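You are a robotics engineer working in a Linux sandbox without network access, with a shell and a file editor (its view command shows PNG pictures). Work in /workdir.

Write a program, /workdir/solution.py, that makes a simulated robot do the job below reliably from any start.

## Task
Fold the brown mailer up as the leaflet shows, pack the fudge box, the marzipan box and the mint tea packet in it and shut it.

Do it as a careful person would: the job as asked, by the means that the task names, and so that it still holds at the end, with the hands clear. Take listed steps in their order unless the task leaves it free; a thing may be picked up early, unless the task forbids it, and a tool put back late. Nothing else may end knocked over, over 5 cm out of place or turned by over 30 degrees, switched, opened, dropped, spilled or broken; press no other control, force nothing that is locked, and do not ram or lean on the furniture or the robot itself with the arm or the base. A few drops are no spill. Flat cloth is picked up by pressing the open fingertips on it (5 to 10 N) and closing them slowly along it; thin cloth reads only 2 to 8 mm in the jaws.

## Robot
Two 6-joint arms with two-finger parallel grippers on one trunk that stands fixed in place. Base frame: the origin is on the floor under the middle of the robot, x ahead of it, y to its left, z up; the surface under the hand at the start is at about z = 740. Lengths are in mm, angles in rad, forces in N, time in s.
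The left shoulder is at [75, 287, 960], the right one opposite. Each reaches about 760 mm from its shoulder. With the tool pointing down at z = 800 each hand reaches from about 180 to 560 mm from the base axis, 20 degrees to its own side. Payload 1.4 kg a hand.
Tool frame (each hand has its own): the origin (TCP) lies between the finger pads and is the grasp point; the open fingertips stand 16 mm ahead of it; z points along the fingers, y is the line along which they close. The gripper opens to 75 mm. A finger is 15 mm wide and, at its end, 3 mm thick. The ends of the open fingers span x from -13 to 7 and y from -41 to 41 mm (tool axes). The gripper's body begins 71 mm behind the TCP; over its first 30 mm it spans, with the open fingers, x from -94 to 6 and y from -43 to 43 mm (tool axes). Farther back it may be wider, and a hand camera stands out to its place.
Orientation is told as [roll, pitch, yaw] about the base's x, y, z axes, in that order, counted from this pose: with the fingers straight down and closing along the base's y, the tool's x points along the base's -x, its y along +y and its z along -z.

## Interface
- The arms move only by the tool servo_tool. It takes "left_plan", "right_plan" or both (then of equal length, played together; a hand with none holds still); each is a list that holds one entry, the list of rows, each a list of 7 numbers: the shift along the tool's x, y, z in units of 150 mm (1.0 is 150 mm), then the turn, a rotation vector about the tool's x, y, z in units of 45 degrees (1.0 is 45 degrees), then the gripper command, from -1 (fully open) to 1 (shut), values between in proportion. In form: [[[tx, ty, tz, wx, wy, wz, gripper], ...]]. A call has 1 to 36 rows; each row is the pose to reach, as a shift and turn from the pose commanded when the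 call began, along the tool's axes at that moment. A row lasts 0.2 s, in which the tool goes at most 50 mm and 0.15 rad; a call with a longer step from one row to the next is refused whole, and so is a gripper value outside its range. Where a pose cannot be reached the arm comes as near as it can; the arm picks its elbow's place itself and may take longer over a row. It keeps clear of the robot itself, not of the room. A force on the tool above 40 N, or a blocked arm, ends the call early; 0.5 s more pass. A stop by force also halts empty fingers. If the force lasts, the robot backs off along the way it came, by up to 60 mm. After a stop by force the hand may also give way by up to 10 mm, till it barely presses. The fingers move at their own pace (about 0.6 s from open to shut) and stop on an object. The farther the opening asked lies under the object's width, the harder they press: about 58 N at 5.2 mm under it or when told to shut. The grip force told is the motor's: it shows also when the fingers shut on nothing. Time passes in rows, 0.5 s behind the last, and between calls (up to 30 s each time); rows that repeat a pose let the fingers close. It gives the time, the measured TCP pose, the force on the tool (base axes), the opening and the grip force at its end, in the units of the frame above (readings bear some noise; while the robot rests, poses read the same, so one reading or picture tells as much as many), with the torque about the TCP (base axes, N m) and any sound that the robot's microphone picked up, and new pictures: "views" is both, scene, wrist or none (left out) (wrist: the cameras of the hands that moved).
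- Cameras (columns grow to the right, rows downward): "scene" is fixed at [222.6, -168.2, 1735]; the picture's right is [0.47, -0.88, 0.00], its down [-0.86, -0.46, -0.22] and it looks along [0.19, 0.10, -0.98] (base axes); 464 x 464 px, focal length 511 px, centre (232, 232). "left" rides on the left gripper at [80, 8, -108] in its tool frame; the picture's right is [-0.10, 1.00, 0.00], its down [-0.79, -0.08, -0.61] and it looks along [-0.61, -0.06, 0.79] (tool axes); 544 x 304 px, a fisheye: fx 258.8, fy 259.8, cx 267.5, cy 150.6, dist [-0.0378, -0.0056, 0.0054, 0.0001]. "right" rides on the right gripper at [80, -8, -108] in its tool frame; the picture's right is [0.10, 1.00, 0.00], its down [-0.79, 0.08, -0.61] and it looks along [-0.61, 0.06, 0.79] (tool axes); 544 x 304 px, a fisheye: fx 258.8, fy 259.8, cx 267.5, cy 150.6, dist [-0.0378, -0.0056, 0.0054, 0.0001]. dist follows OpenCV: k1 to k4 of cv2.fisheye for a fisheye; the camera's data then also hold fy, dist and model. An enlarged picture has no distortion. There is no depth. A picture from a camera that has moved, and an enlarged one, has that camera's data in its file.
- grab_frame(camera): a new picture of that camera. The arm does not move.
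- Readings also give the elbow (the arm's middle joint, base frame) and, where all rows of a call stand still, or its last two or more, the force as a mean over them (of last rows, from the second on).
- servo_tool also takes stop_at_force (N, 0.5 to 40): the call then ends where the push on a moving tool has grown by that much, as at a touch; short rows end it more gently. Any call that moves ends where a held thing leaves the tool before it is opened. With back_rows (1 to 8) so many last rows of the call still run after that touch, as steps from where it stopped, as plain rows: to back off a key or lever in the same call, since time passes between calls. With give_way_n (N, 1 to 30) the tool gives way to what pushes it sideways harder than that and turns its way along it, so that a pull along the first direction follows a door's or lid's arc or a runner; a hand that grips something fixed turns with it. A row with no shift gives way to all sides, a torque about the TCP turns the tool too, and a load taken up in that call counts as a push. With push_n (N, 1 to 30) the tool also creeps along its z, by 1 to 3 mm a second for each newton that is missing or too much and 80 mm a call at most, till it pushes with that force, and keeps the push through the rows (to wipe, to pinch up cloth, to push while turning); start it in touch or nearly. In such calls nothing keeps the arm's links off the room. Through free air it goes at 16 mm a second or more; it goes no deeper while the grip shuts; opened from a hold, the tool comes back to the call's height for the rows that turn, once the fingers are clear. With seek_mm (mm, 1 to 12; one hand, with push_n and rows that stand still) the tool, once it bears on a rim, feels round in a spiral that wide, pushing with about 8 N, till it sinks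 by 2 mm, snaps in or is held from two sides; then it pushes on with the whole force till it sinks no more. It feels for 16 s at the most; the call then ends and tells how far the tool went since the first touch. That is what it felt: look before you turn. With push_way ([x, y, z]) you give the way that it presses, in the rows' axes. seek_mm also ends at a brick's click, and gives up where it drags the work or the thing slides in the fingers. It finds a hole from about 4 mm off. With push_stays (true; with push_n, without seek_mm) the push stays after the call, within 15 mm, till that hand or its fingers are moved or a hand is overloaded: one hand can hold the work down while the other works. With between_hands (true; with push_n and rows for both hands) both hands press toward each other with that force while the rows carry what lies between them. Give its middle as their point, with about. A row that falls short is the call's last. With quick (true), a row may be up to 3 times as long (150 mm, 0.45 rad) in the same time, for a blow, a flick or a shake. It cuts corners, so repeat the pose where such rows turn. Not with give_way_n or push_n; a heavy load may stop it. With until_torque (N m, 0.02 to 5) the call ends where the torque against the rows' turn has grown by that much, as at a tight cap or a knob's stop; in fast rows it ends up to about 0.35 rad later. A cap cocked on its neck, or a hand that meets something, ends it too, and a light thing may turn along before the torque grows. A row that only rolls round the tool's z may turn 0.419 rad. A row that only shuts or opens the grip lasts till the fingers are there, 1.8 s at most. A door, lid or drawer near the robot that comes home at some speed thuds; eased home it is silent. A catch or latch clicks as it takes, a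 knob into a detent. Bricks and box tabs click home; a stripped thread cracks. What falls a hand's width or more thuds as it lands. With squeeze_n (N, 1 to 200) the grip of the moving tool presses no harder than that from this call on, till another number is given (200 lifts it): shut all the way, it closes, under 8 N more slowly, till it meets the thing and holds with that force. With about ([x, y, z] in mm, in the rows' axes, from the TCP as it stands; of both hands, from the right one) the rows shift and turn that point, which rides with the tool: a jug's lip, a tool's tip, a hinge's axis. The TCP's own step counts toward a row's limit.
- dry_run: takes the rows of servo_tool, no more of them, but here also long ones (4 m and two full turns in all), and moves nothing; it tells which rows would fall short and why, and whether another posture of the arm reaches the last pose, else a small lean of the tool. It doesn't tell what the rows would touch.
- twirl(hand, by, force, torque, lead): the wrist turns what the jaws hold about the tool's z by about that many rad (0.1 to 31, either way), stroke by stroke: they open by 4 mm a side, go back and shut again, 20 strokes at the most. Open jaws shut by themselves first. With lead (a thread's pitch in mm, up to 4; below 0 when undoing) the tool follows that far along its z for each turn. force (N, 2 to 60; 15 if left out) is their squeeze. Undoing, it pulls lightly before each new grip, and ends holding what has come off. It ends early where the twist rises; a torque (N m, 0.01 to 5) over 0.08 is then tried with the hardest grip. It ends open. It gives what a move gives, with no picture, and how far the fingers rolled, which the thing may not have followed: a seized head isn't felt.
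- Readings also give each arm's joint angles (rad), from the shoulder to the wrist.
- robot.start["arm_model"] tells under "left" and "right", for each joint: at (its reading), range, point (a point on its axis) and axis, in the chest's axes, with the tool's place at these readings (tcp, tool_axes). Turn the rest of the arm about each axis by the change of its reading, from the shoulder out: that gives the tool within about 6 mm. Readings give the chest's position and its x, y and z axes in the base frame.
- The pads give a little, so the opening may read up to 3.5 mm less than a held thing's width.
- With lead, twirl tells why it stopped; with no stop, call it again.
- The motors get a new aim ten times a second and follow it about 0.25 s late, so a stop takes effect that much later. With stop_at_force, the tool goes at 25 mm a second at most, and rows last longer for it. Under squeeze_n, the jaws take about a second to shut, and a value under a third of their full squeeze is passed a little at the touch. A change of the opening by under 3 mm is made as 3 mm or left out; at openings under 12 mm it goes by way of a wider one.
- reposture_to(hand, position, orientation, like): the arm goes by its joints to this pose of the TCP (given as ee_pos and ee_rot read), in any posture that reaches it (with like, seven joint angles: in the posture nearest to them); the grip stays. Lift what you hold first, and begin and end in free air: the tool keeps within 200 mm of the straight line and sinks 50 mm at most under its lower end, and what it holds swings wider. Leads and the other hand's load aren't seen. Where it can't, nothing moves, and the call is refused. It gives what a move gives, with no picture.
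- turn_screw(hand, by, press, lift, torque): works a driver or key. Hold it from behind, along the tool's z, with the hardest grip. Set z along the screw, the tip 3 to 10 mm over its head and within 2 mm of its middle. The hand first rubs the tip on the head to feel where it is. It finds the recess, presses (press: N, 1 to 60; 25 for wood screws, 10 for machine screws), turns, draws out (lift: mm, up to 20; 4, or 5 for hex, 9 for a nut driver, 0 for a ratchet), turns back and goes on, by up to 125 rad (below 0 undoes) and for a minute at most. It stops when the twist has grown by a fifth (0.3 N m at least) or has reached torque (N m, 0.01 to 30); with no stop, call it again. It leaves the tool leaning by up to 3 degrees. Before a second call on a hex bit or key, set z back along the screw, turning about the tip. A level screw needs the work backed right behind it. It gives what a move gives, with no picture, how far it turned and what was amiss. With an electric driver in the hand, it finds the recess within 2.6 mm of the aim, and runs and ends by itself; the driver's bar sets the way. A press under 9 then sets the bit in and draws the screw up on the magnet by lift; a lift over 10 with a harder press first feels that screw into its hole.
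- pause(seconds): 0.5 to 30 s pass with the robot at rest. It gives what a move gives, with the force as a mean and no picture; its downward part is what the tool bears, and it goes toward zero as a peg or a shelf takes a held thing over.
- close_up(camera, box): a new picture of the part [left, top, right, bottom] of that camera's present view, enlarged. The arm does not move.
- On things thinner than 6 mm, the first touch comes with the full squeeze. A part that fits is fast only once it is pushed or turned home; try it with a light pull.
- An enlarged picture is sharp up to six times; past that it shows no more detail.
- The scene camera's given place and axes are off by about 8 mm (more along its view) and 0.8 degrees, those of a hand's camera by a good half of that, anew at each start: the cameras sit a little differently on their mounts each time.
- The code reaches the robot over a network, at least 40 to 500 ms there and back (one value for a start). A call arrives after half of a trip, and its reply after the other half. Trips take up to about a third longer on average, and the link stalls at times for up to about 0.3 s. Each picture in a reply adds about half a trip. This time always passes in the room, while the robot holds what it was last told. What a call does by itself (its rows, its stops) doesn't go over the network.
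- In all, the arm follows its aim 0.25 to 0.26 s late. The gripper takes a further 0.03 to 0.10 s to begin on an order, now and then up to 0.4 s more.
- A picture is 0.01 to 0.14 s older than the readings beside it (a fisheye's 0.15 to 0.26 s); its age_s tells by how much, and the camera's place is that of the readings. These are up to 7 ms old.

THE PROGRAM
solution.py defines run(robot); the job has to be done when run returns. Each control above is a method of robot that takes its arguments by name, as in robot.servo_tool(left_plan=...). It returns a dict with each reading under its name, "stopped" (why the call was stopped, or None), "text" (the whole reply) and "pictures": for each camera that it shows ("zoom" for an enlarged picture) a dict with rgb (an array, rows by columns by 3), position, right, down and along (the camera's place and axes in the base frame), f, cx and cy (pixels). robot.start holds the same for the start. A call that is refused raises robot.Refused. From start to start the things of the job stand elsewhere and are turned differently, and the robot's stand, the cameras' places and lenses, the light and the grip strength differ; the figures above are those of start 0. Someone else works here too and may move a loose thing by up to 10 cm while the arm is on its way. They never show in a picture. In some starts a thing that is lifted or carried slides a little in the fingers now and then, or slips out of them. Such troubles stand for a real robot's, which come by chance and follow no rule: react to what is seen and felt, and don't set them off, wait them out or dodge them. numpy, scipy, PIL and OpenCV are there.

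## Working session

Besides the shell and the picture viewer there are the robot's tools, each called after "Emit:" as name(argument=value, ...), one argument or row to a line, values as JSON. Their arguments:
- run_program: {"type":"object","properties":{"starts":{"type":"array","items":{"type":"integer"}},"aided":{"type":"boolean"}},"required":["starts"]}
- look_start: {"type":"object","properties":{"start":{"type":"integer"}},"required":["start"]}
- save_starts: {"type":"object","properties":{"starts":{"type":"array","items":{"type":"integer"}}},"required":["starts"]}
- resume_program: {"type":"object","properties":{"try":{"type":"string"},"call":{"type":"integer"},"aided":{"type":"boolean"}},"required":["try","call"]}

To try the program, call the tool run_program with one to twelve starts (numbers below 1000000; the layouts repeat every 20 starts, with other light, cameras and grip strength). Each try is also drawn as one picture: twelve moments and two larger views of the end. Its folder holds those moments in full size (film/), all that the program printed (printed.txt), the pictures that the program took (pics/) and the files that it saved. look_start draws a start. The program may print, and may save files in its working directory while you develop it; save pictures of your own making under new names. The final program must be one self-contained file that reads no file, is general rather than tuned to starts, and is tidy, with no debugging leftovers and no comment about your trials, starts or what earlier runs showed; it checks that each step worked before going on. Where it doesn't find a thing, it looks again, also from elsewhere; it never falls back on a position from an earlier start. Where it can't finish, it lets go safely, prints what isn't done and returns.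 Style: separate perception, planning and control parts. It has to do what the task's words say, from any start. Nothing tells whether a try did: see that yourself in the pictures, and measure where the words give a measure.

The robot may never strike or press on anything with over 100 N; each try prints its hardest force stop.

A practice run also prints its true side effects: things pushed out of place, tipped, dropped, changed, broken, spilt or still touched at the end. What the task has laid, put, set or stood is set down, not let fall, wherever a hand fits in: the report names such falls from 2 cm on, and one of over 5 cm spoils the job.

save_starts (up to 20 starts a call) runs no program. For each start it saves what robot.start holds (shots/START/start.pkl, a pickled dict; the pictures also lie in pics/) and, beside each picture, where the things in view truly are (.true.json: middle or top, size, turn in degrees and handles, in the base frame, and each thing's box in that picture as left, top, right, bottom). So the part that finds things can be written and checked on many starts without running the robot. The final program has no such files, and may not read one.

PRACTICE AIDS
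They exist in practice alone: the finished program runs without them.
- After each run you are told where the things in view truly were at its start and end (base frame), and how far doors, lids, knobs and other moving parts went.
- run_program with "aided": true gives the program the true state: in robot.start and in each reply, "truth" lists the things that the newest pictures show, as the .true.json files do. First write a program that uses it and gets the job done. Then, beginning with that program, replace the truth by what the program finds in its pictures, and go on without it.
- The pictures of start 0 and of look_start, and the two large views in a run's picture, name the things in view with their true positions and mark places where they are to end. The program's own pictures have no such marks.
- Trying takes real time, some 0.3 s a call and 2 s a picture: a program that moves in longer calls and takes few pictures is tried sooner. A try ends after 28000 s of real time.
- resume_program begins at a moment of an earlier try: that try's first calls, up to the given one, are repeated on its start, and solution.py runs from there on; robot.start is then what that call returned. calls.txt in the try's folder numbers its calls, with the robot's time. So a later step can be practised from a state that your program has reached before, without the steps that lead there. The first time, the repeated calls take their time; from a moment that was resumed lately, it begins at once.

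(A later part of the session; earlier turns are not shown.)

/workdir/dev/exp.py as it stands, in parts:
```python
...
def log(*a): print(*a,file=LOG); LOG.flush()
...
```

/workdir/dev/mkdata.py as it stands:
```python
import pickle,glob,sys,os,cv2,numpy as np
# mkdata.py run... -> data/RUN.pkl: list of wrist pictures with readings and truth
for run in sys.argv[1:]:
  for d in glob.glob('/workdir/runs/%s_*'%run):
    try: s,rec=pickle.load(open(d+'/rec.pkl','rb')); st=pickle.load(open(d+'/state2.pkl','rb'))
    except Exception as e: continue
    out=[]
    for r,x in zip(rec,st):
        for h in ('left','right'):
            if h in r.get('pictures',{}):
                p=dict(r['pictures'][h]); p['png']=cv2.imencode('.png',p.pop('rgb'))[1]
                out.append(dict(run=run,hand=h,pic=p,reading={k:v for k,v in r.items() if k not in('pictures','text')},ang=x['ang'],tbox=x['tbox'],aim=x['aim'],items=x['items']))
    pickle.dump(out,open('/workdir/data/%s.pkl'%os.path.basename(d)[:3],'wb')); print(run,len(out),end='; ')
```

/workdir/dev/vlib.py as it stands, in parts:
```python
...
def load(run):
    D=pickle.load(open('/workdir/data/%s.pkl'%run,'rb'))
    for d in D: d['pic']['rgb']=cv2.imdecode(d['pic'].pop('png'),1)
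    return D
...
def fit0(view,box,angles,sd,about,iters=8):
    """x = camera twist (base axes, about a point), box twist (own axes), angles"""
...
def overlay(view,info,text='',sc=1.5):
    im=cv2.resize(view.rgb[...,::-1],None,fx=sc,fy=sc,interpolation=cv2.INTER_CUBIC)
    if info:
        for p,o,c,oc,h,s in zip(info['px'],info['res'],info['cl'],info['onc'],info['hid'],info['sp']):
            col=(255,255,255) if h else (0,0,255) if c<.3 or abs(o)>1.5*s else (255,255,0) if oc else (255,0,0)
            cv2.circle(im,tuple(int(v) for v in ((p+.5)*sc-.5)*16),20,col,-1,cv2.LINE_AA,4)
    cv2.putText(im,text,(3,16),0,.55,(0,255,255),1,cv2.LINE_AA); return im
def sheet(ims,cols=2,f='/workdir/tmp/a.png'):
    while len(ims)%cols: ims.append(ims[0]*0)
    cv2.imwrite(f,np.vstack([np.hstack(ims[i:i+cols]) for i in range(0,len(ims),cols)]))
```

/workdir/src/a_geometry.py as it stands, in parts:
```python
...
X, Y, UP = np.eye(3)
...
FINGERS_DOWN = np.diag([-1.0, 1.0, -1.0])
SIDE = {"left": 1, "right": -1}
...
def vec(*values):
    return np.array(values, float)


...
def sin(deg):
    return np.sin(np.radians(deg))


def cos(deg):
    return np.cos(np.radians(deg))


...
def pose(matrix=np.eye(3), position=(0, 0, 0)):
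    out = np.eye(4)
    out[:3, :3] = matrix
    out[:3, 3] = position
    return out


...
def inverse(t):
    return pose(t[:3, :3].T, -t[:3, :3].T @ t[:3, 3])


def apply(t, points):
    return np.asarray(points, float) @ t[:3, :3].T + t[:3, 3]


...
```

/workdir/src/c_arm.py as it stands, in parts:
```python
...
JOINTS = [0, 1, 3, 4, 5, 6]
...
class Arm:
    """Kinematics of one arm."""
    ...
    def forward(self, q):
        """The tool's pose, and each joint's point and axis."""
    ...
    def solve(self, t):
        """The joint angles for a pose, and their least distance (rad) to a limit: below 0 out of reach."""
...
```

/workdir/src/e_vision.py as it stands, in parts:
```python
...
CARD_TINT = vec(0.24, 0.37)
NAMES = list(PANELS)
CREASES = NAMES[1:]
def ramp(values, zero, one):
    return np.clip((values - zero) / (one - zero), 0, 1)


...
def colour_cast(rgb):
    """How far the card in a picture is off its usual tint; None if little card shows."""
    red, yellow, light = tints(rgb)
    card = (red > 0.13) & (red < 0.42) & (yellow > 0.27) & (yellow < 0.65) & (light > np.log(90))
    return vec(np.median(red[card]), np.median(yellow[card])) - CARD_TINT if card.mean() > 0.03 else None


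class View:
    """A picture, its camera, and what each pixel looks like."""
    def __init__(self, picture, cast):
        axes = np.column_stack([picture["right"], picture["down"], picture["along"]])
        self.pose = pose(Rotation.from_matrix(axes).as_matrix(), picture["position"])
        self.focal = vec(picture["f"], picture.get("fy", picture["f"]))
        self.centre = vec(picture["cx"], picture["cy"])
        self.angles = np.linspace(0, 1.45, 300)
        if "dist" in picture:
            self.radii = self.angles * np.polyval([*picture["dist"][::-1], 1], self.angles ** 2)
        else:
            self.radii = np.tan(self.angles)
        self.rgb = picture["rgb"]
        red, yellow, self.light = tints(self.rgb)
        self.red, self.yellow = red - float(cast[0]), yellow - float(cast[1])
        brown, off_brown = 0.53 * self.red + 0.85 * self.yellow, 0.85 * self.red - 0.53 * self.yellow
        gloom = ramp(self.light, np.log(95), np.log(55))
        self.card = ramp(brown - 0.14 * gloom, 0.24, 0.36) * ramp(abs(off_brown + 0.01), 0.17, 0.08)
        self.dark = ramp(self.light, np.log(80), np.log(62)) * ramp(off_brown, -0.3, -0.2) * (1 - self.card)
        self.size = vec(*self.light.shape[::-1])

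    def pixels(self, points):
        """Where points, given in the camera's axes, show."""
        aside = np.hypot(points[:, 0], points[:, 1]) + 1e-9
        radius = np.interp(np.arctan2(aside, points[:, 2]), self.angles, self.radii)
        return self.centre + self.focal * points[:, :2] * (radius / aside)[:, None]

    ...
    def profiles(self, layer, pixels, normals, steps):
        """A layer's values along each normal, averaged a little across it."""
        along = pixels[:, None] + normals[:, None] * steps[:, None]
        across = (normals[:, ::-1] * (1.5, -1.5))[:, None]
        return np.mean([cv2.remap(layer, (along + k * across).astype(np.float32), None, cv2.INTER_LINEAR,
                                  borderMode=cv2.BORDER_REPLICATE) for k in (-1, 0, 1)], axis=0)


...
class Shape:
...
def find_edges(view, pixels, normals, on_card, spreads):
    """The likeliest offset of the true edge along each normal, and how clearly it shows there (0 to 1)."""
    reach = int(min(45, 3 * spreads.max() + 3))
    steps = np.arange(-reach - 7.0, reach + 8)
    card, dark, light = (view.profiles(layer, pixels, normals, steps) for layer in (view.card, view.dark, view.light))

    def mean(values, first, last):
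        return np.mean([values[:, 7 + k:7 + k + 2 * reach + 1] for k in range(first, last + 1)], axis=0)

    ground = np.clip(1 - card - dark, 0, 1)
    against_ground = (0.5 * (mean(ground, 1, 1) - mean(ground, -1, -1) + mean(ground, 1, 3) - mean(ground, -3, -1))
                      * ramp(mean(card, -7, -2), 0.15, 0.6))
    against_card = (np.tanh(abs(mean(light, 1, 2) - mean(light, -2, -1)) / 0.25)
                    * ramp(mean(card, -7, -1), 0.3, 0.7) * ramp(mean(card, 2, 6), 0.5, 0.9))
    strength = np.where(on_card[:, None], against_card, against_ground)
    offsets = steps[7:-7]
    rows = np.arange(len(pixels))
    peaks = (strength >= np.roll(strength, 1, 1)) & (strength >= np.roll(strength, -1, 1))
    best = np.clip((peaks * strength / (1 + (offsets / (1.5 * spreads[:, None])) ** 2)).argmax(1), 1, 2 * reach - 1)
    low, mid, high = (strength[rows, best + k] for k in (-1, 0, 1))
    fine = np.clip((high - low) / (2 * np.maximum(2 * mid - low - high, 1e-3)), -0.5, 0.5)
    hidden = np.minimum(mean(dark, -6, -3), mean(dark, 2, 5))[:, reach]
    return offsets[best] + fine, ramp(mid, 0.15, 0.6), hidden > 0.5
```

```bash
cd /workdir; sed -i "s#os.path.basename(d)\[:3\]#os.path.basename(d).replace('_start5','').replace('_start','_')#" dev/mkdata.py; python3 dev/mkdata.py 086; cat > tmp/t3.py <<'P'
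exec(open('/workdir/dev/vlib.py').read())
for run in ('086_12','086_15'):
    D=load(run); start=pickle.load(open('/workdir/runs/086_start%s/rec.pkl'%run[4:],'rb'))[0]; out=[]
    for h in SIDE:
        A=Arm(start,h); c=colour_cast(start['pictures'][h]['rgb']); prev=None
        for d in D:
            if d['hand']!=h: continue
            r=d['reading']; v=View(d['pic'],c); tcp=vec(*r[h+'_ee_pos']); q=np.array(r[h+'_joint angles'])[JOINTS]
            x,P,info=fit0(v,d['tbox'],np.zeros(16),[5]*3+[4]*3+[.01]*6+[.01]*16,tcp,12)
            good=(info['cl']>.5)&(abs(info['res'])<2); T=pose(Rotation.from_euler('xyz',r[h+'_ee_rot']).as_matrix()@FINGERS_DOWN,tcp)
            out.append(dict(h=h,x=x[:6],P=P[:6,:6],q=q,T=T,ok=good.sum()/(~info['hid']).sum(),n=good.sum(),F=vec(*r[h+'_wrist_force']),M=vec(*r[h+'_wrist_torque']),A=None,box=d['tbox'],aim=d['aim'][h],cam=v.pose))
    pickle.dump((start['arm_model'],start['chest position'],out),open('/workdir/tmp/err_%s.pkl'%run,'wb'))
    if run=='086_12':
        for o in out[:14]: print(o['h'][0],np.degrees(o['q']).round(),o['x'].round(1),np.sqrt(np.diag(o['P'])).round(1),o['n'],round(o['ok'],2))
P
python3 tmp/t3.py; cat > tmp/t4.py <<'P'
exec(open('/workdir/dev/lib.py').read())
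for run in ('086_12','086_15'):
    am,ch,out=pickle.load(open('/workdir/tmp/err_%s.pkl'%run,'rb'))
    for h in SIDE:
        A=Arm({'arm_model':am,'chest position':ch},h); O=[o for o in out if o['h']==h]
        def design(o,prev,parts):
            t,pts,axes=A.forward(o['q']); tcp=o['T'][:3,3]; R=o['T'][:3,:3]; r=np.pi/180
            J=np.vstack([np.cross(axes,tcp-pts).T*r,axes.T]); C=[]
            if 'j' in parts: C.append(J)
            if 'm' in parts: C.append(np.block([[R,np.cross(R.T,tcp-o['cam'][:3,3]).T*r*.4/4],[np.zeros((3,3)),R*.4/4]])*1.0@np.diag([1,1,1,1,1,1]))
            if 't' in parts: C.append(np.block([[R,np.zeros((3,3))],[np.zeros((3,3)),R]]))
            if 'b' in parts: C.append(np.vstack([np.c_[np.eye(3)[:,:2],np.cross(UP,tcp-o['box'][:3,3])*r],np.c_[np.zeros((3,2)),UP]]))
            if 'g' in parts:
                com=apply(o['T'],(-20,0,-110)); g=np.cross(axes,com-pts)@-UP/100; C.append((J*g)[:,1:5])
            if 'd' in parts: C.append(J*np.sign(o['q']-prev['q']))
            if 'q' in parts: C.append(J*(o['q']-A.home))
            if 's' in parts: C+= [J*np.sin(o['q']),J*np.cos(o['q'])]
            return np.hstack(C)
        for parts in ('j','t','jtb','jtbg','jtbd','jtbq','jtbs','jtbgd'):
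            X=[design(o,p,parts) for o,p in zip(O[1:],O)]; W=[np.linalg.cholesky(np.linalg.inv(o['P']+np.diag([.3,.3,.3,.1,.1,.1])**2)).T for o in O[1:]]
            M=np.vstack([w@x for w,x in zip(W,X)]); y=np.concatenate([w@o['x'] for w,o in zip(W,O[1:])]); n=M.shape[1]
            th=np.linalg.solve(M.T@M+np.eye(n)/25,M.T@y); res=np.array([o['x']-x@th for x,o in zip(X,O[1:])])
            print(run,h[0],parts,'chi %.2f'%np.sqrt(np.mean((M@th-y)**2)),res.std(0),th.round(1) if parts in('jtbgd',) else '')
P
python3 tmp/t4.py
```

```text
086 54; 086 54; l [-24.   3.  97.  80.  90.  -1.] [ 1.5 -3.   0.6 -2.7  1.2  3.2] [2.9 2.3 4.4 0.5 0.6 0.3] 218 0.99
l [ 47.  19. 118.  48.  86.  64.] [ 0.6  4.2 -0.3  2.9 -0.   3.4] [1.2 2.5 2.3 0.5 1.  0.3] 133 0.8
l [ 43.  20. 110.  55.  83.  63.] [1.  3.9 1.4 2.6 0.4 3.7] [2.1 2.2 1.8 0.5 1.  0.2] 162 0.89
l [ 38.  25. 109.  50.  83.  61.] [0.1 5.  3.5 2.2 1.5 3.7] [1.4 1.8 1.  0.4 0.7 0.2] 152 0.94
l [47. 32. 99. 60. 89. 71.] [2.5 4.9 1.8 2.3 0.2 3.5] [1.3 1.4 1.4 0.4 0.8 0.2] 164 0.86
l [ 51.  28. 101.  56.  91.  85.] [ 1.8  7.8 -0.1  2.5  1.1  3.4] [0.8 1.1 1.2 0.3 0.4 0.2] 197 0.91
l [41. 33. 88. 59. 78. 85.] [1.1 4.8 1.4 3.1 0.6 3.5] [3.2 1.7 1.3 0.6 1.2 0.2] 141 0.87
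l [ 44.  23. 105.  45.  84.  97.] [ 1.1  7.9 -0.5  2.7  2.3  3.2] [1.3 1.4 1.2 0.5 0.5 0.3] 150 0.76
l [ 52.  18. 120.  30.  85. 103.] [ 1.2  7.  -0.5  4.9  1.5  3.4] [1.5 2.8 3.1 1.5 0.9 0.3] 123 0.73
l [ 35.  21. 113.  34.  75.  91.] [1.8 5.6 0.4 2.4 2.1 3.5] [1.5 1.8 1.1 0.6 0.6 0.3] 137 0.82
l [ 41.   8. 130.  24.  75.  96.] [-0.2  7.  -2.   2.7  2.5  3.1] [1.5 2.1 2.  0.7 0.6 0.3] 162 0.81
l [ 43.  14. 120.  26.  76. 104.] [ 0.7  7.2 -2.   2.6  1.8  3. ] [2.2 1.9 1.4 0.6 0.8 0.2] 151 0.8
l [ 12.  18. 118.  41.  51.  72.] [3.5 4.7 5.6 1.  3.8 2.9] [1.8 2.3 0.9 0.5 0.5 0.2] 178 0.87
l [ 15.  13. 120.  41.  49.  68.] [2.2 3.9 4.8 1.2 3.9 2.8] [2.4 3.  1.  0.6 0.6 0.2] 179 0.89
086_12 l j chi 2.61 [2.41 1.83 1.83 0.9  0.59 0.24] 
086_12 l t chi 7.86 [2.27 2.4  2.31 1.41 1.2  0.31] 
086_12 l jtb chi 1.45 [1.28 1.59 1.83 0.86 0.61 0.24] 
086_12 l jtbg chi 1.37 [1.39 1.62 1.67 0.84 0.65 0.23] 
086_12 l jtbd chi 1.15 [1.15 1.63 1.85 0.83 0.52 0.19] 
086_12 l jtbq chi 1.36 [1.28 1.57 1.64 0.81 0.59 0.25] 
086_12 l jtbs chi 1.31 [1.26 1.68 1.64 0.82 0.58 0.25] 
086_12 l jtbgd chi 1.03 [1.29 1.83 1.74 0.85 0.58 0.18] [-2.  -1.8  2.1  1.5 -0.6  2.2  3.7 -1.5 -4.5 -0.2 -0.3 -1.   8.2 -5.6 -1.8  0.4 -0.2  0.8  0.6  0.  -0.   0.  -0.2 -0.1 -0.2]
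086_12 r j chi 3.26 [3.69 3.11 2.6  1.1  1.1  0.63] 
086_12 r t chi 9.59 [3.39 5.06 3.92 1.79 2.81 0.73] 
086_12 r jtb chi 2.23 [3.04 3.04 2.55 1.19 1.04 0.65] 
086_12 r jtbg chi 2.19 [2.91 2.95 2.82 1.17 1.   0.65] 
086_12 r jtbd chi 1.77 [2.87 3.   2.83 1.05 0.99 0.67] 
086_12 r jtbq chi 2.16 [2.78 3.04 2.83 1.21 1.   0.69] 
086_12 r jtbs chi 2.01 [2.53 3.03 2.75 1.13 0.93 0.71] 
086_12 r jtbgd chi 1.73 [2.8  3.08 3.01 1.08 0.97 0.68] [ -1.8   0.4  -0.3   1.8  -0.8   1.3   5.5   2.1 -11.9   0.2   0.    0.8   5.6   7.9   1.8   0.    0.6  -0.2   1.2  -0.   -0.1   0.   -0.2  -0.2  -0.2]
086_15 l j chi 5.98 [5.5  3.2  2.88 1.3  0.66 0.74] 
086_15 l t chi 8.70 [4.01 5.28 2.93 1.98 0.99 0.68] 
086_15 l jtb chi 2.01 [2.14 5.42 1.41 1.45 0.61 0.63] 
086_15 l jtbg chi 1.92 [2.02 5.23 1.38 1.4  0.57 0.63] 
086_15 l jtbd chi 1.55 [1.75 5.1  1.42 1.42 0.54 0.52] 
086_15 l jtbq chi 1.87 [1.93 4.98 1.36 1.35 0.53 0.59] 
086_15 l jtbs chi 1.81 [1.79 4.92 1.33 1.4  0.53 0.52] 
086_15 l jtbgd chi 1.40 [1.82 5.26 1.27 1.47 0.52 0.52] [-2.6 -1.1  1.5  2.5 -1.2 -0.8 10.2  3.9 -1.5 -0.4 -0.3 -0.2 10.3 -7.2 -2.2  0.3 -0.2  0.8 -0.   0.1 -0.1  0.  -0.2 -0.1 -0.2]
086_15 r j chi 4.00 [3.47 2.39 2.61 1.01 0.91 0.34] 
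086_15 r t chi 7.42 [2.61 1.66 1.77 1.77 1.66 0.53] 
086_15 r jtb chi 1.66 [2.72 2.53 2.39 0.88 1.05 0.32] 
086_15 r jtbg chi 1.58 [2.49 2.59 2.67 0.88 0.97 0.35] 
086_15 r jtbd chi 1.18 [2.56 2.47 2.56 0.85 0.93 0.3 ] 
086_15 r jtbq chi 1.60 [2.6  2.59 2.69 0.86 0.99 0.35] 
086_15 r jtbs chi 1.54 [2.5  2.55 2.85 0.88 0.9  0.31] 
086_15 r jtbgd chi 1.13 [2.39 2.45 2.72 0.88 0.85 0.31] [-1.   1.  -0.6  1.3 -0.5 -0.1 -5.3  2.5  1.6  0.1  0.3 -0.6  1.9  3.   0.4 -0.1  0.4  0.1  1.4 -0.1 -0.   0.  -0.3 -0.2 -0.3]
```

```bash
cd /workdir; cat > tmp/t5.py <<'P'
exec(open('/workdir/dev/vlib.py').read())
D=[d for d in load('086_12') if d['hand']=='left']; start=pickle.load(open('/workdir/runs/086_start12/rec.pkl','rb'))[0]; c=colour_cast(start['pictures']['left']['rgb']); ims=[]
for i in (7,8,17,22):
    d=D[i]; v=View(d['pic'],c)
    x,P,info=fit0(v,d['tbox'],np.zeros(16),[5]*3+[4]*3+[.01]*6+[.01]*16,vec(*d['reading']['left_ee_pos']),12)
    im=overlay(v,info,str(x[:6].round(1)))
    for p,n,o in zip(info['px'],info['n'],info['res']*(info['cl']>.5)): cv2.line(im,tuple(int(a) for a in p*1.5),tuple(int(a) for a in (p+n*o*8)*1.5),(0,255,255))
    ims.append(im)
sheet(ims)
P
python3 tmp/t5.py
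```

```text
(no output)
```

View /workdir/tmp/a.png

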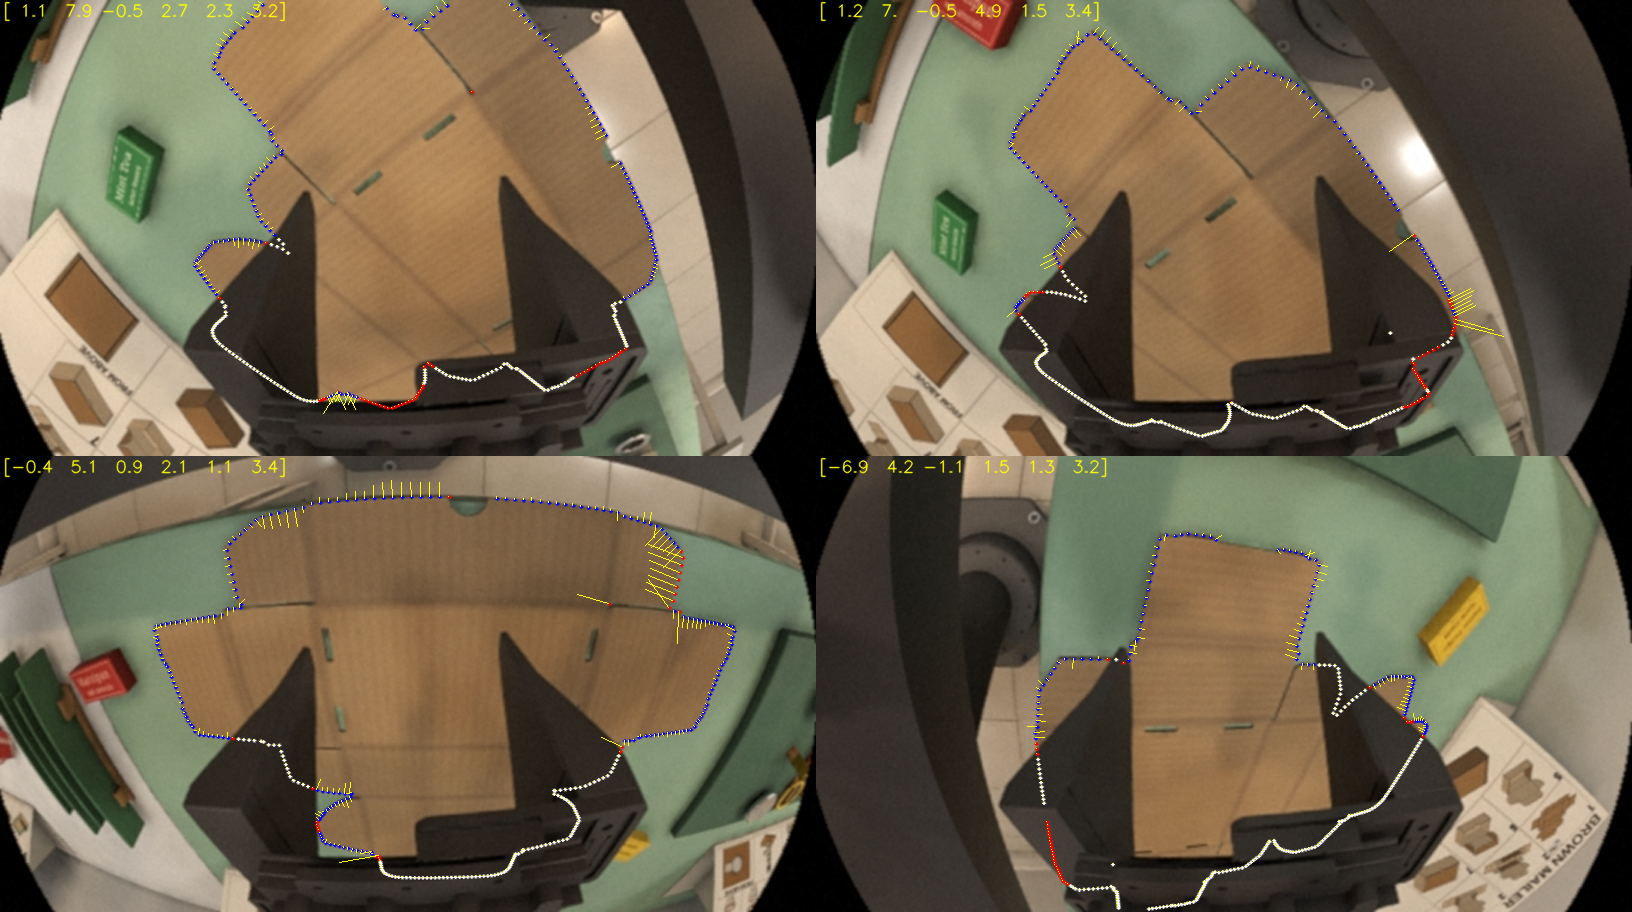

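```bash
cd /workdir; python3 - <<'P'
s=open('src/e_vision.py').read()
s=s.replace('''        gloom = ramp(self.light, np.log(95), np.log(55))
        self.card = ramp(brown - 0.14 * gloom, 0.24, 0.36) * ramp(abs(off_brown + 0.01), 0.17, 0.08)
        self.dark = ramp(self.light, np.log(80), np.log(62)) * ramp(off_brown, -0.3, -0.2) * (1 - self.card)
''','''        over_hand = self.light - float(np.median(self.light[GRIPPER_IN_PICTURE]) if "dist" in picture else np.log(45))
        self.card = ramp(brown - 0.14 * ramp(over_hand, 0.7, 0.2), 0.27, 0.38) * ramp(abs(off_brown + 0.01), 0.17, 0.08)
        self.dark = ramp(over_hand + 0.35 * ramp(off_brown, -0.08, -0.16), 0.85, 0.65) * (1 - self.card)
''').replace('''NAMES = list''','''GRIPPER_IN_PICTURE = np.s_[280:300, 200:340]
NAMES = list''')
a=s.index('    hidden = np.minimum(')
s=s[:a]+'''    found = offsets[best] + fine
    at = pixels + normals * found[:, None]
    tint = np.dstack([view.profiles(layer, at, normals, np.arange(-5.0, 6)) for layer in (view.red, view.yellow)])
    inner, outer = tint[:, :3].mean(1), tint[:, -3:].mean(1)
    change = outer - inner
    part = np.einsum("nkc,nc->nk", tint[:, 2:-2] - inner[:, None], change) / ((change ** 2).sum(1)[:, None] + 1e-4)
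    found += np.where(on_card, 0, np.clip(3.5 - np.clip(part, 0, 1).sum(1), -1.5, 1.5))
    hidden = np.maximum(mean(dark, -6, -3), mean(dark, 2, 5))[:, reach]
    return found, ramp(mid, 0.15, 0.6), hidden > 0.5
'''
open('src/e_vision.py','w').write(s)
s=open('tmp/t4.py').read()
s=s.replace("            if 'g' in parts","            if 'B' in parts: C.append(np.block([[np.eye(3),np.cross(np.eye(3),tcp-o['box'][:3,3]).T*r],[np.zeros((3,3)),np.eye(3)]]))\n            if 'g' in parts").replace("('j','t','jtb','jtbg','jtbd','jtbq','jtbs','jtbgd')","('jmb','jB','jmB','jmBg','jmBgd','jtBgd','jmBgdq')").replace("('jtbgd',)","('jmBgd',)")
open('tmp/t4.py','w').write(s)
P
python3 tmp/t3.py | head -0; python3 tmp/t4.py;  python3 tmp/t5.py
```

```text
086_12 l jmb chi 1.40 [1.13 1.04 1.53 0.62 0.48 0.23] 
086_12 l jB chi 1.73 [1.65 1.98 1.12 0.79 0.61 0.2 ] 
086_12 l jmB chi 1.22 [0.76 1.22 0.88 0.55 0.39 0.22] 
086_12 l jmBg chi 1.12 [0.84 0.98 0.76 0.53 0.39 0.21] 
086_12 l jmBgd chi 0.71 [0.71 1.06 0.86 0.52 0.28 0.15] [-2.2 -0.5  1.3  2.1 -0.8  3.3  3.3 -0.2 -4.3  1.4  1.6 -0.2  9.2 -6.3  3.   0.  -1.4 -2.2  0.3 -0.2  1.2  1.3  0.  -0.   0.  -0.1 -0.1 -0.1]
086_12 l jtBgd chi 0.71 [0.71 1.06 0.87 0.52 0.28 0.15] 
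086_12 l jmBgdq chi 0.65 [0.64 1.01 0.8  0.5  0.27 0.12] 
086_12 r jmb chi 2.00 [2.93 4.01 1.88 0.93 1.18 0.63] 
086_12 r jB chi 2.13 [2.83 4.04 1.63 1.07 1.43 0.68] 
086_12 r jmB chi 1.84 [2.44 4.17 1.51 0.97 1.01 0.67] 
086_12 r jmBg chi 1.78 [2.18 3.99 1.45 0.9  0.91 0.66] 
086_12 r jmBgd chi 1.27 [2.11 4.01 1.62 0.87 0.92 0.66] [-2.   1.8  0.  -0.6 -1.1  2.4  4.1  1.  -3.2 -3.7  0.6  0.2  2.2  2.5 10.2 -1.9  0.1  2.2 -0.4  1.1 -0.2  2.2 -0.1 -0.2 -0.  -0.2 -0.2 -0.2]
086_12 r jtBgd chi 1.27 [2.1  4.01 1.62 0.87 0.92 0.66] 
086_12 r jmBgdq chi 1.25 [2.06 3.95 1.58 0.84 0.92 0.66] 
086_15 l jmb chi 2.00 [2.09 5.   1.45 1.2  0.59 0.62] 
086_15 l jB chi 3.98 [3.15 4.54 2.24 1.32 0.62 0.62] 
086_15 l jmB chi 1.91 [1.76 4.82 1.29 1.06 0.57 0.6 ] 
086_15 l jmBg chi 1.84 [1.86 4.74 1.36 1.06 0.56 0.6 ] 
086_15 l jmBgd chi 1.26 [1.6  4.61 1.37 1.11 0.53 0.48] [-2.8 -0.7  1.2  3.7 -1.4 -0.4  9.6  3.7 -2.1 -1.6  3.2 -0.2 11.7 -8.2 -0.7 -0.  -1.4 -2.6  0.5 -0.5  1.7  1.   0.  -0.   0.1 -0.2 -0.2 -0.2]
086_15 l jtBgd chi 1.26 [1.59 4.6  1.37 1.1  0.53 0.48] 
086_15 l jmBgdq chi 1.23 [1.63 4.47 1.34 1.07 0.54 0.48] 
086_15 r jmb chi 1.58 [3.65 2.93 3.59 0.76 0.56 0.76] 
086_15 r jB chi 3.30 [3.65 2.19 4.43 0.83 0.56 0.73] 
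086_15 r jmB chi 1.49 [3.46 2.99 3.99 0.73 0.49 0.81] 
086_15 r jmBg chi 1.41 [3.21 2.61 3.84 0.66 0.45 0.77] 
086_15 r jmBgd chi 1.01 [3.26 2.63 3.97 0.7  0.44 0.8 ] [-1.3  1.8 -0.3  0.6 -0.9 -0.7 -6.9  2.4  4.  -1.7  2.8 -0.2  1.4  2.1  4.6 -0.6 -0.7  0.7 -0.2  0.4  0.2  1.5 -0.1 -0.  -0.  -0.3 -0.2 -0.2]
086_15 r jtBgd chi 1.01 [3.24 2.65 3.99 0.7  0.44 0.79] 
086_15 r jmBgdq chi 0.98 [3.18 2.63 3.58 0.71 0.43 0.77] Exception ignored on flushing sys.stdout:
BrokenPipeError: [Errno 32] Broken pipe
```

View /workdir/tmp/a.png

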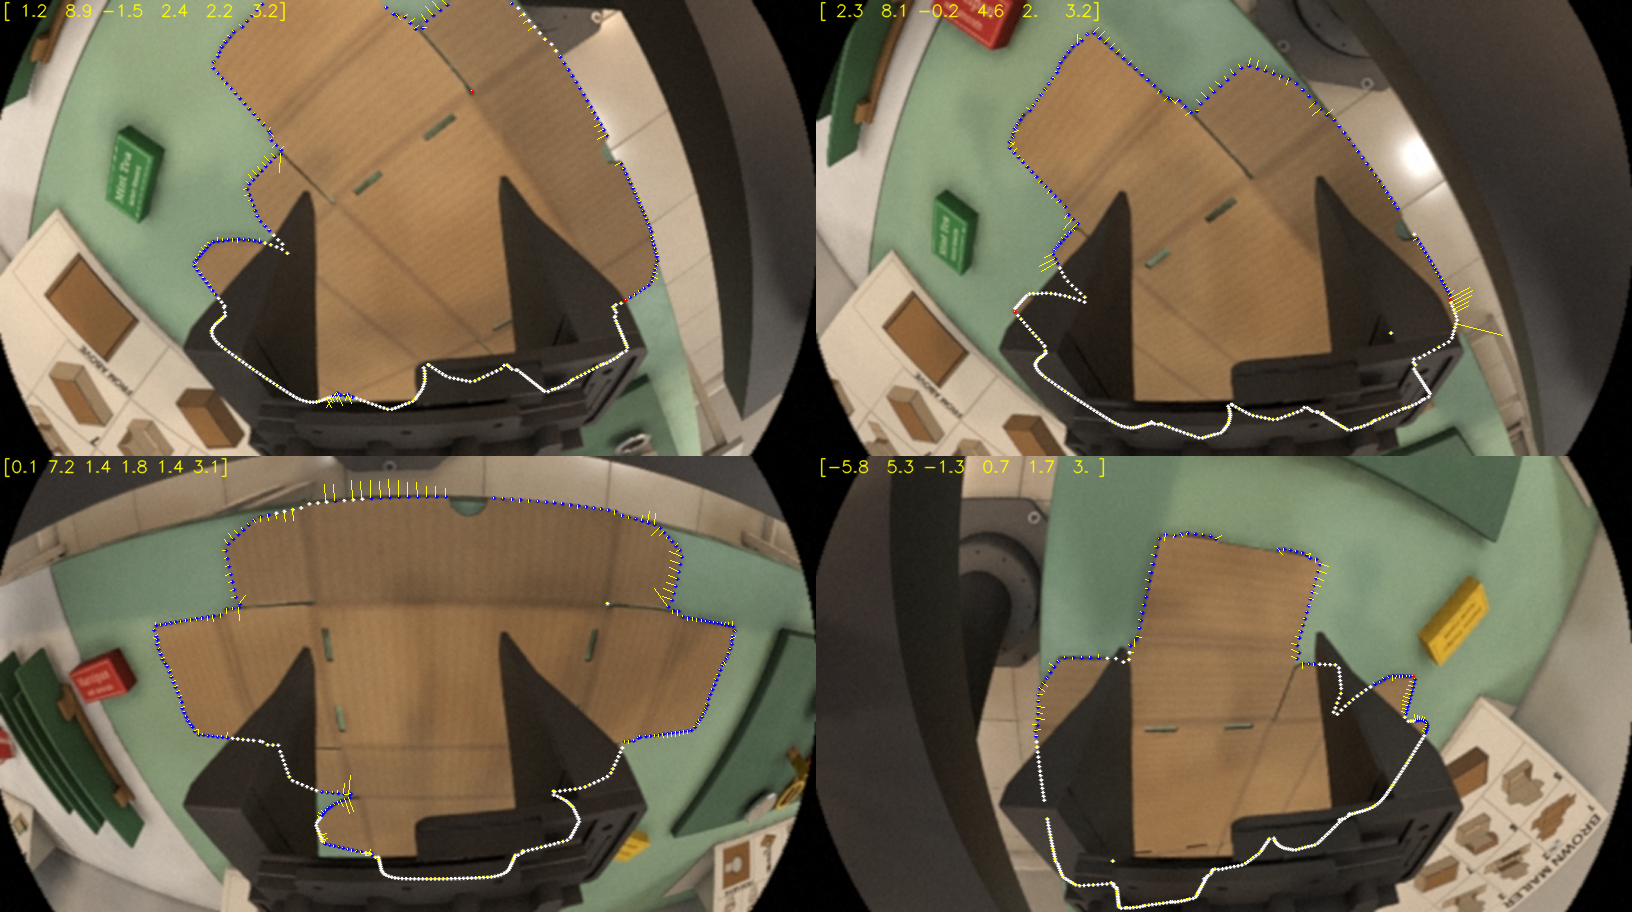

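```bash
cd /workdir; cat > tmp/t6.py <<'P'
exec(open('/workdir/dev/vlib.py').read())
ims=[]; acc={}
for h in SIDE:
    M=[]
    for k in range(20):
        s=pickle.load(open('/workdir/shots/%d/start.pkl'%k,'rb')); v=View(s['pictures'][h],(0,0)); M.append(v.dark)
    T=pose(Rotation.from_euler('xyz',s[h+'_ee_rot']).as_matrix()@FINGERS_DOWN,s[h+'_ee_pos']); C=inverse(v.pose)@T; print(inverse(C).round(3))
    for im in (cv2.cvtColor((np.mean(M,0)*255).astype(np.uint8),cv2.COLOR_GRAY2BGR),):
        im=cv2.resize(im[90:270,100:460],None,fx=4,fy=4,interpolation=cv2.INTER_CUBIC)
        for sg in (1,-1):
            P=np.array([(6,24,-60),(6,14,-38),(6,7,-17),(6,2.5,16),(6,0,16),(-7,0,16),(-38,0,-17),(-55,0,-38),(-95,0,-57)],float); P[:,1]=sg*(P[:,1]+37.5)
            px=(v.pixels(apply(C,P))-(100,90)+.5)*4; cv2.polylines(im,[px.astype(np.int32)],False,(0,0,255))
        ims.append(im)
sheet(ims,1)
P
python3 tmp/t6.py
```

```text
[[  -0.1    -0.79   -0.61   79.67]
 [   0.99   -0.08   -0.06    7.91]
 [  -0.     -0.61    0.79 -107.64]
 [   0.      0.      0.      1.  ]]
[[   0.1    -0.79   -0.61   79.56]
 [   0.99    0.08    0.06   -7.41]
 [  -0.     -0.61    0.79 -108.11]
 [   0.      0.      0.      1.  ]]
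```

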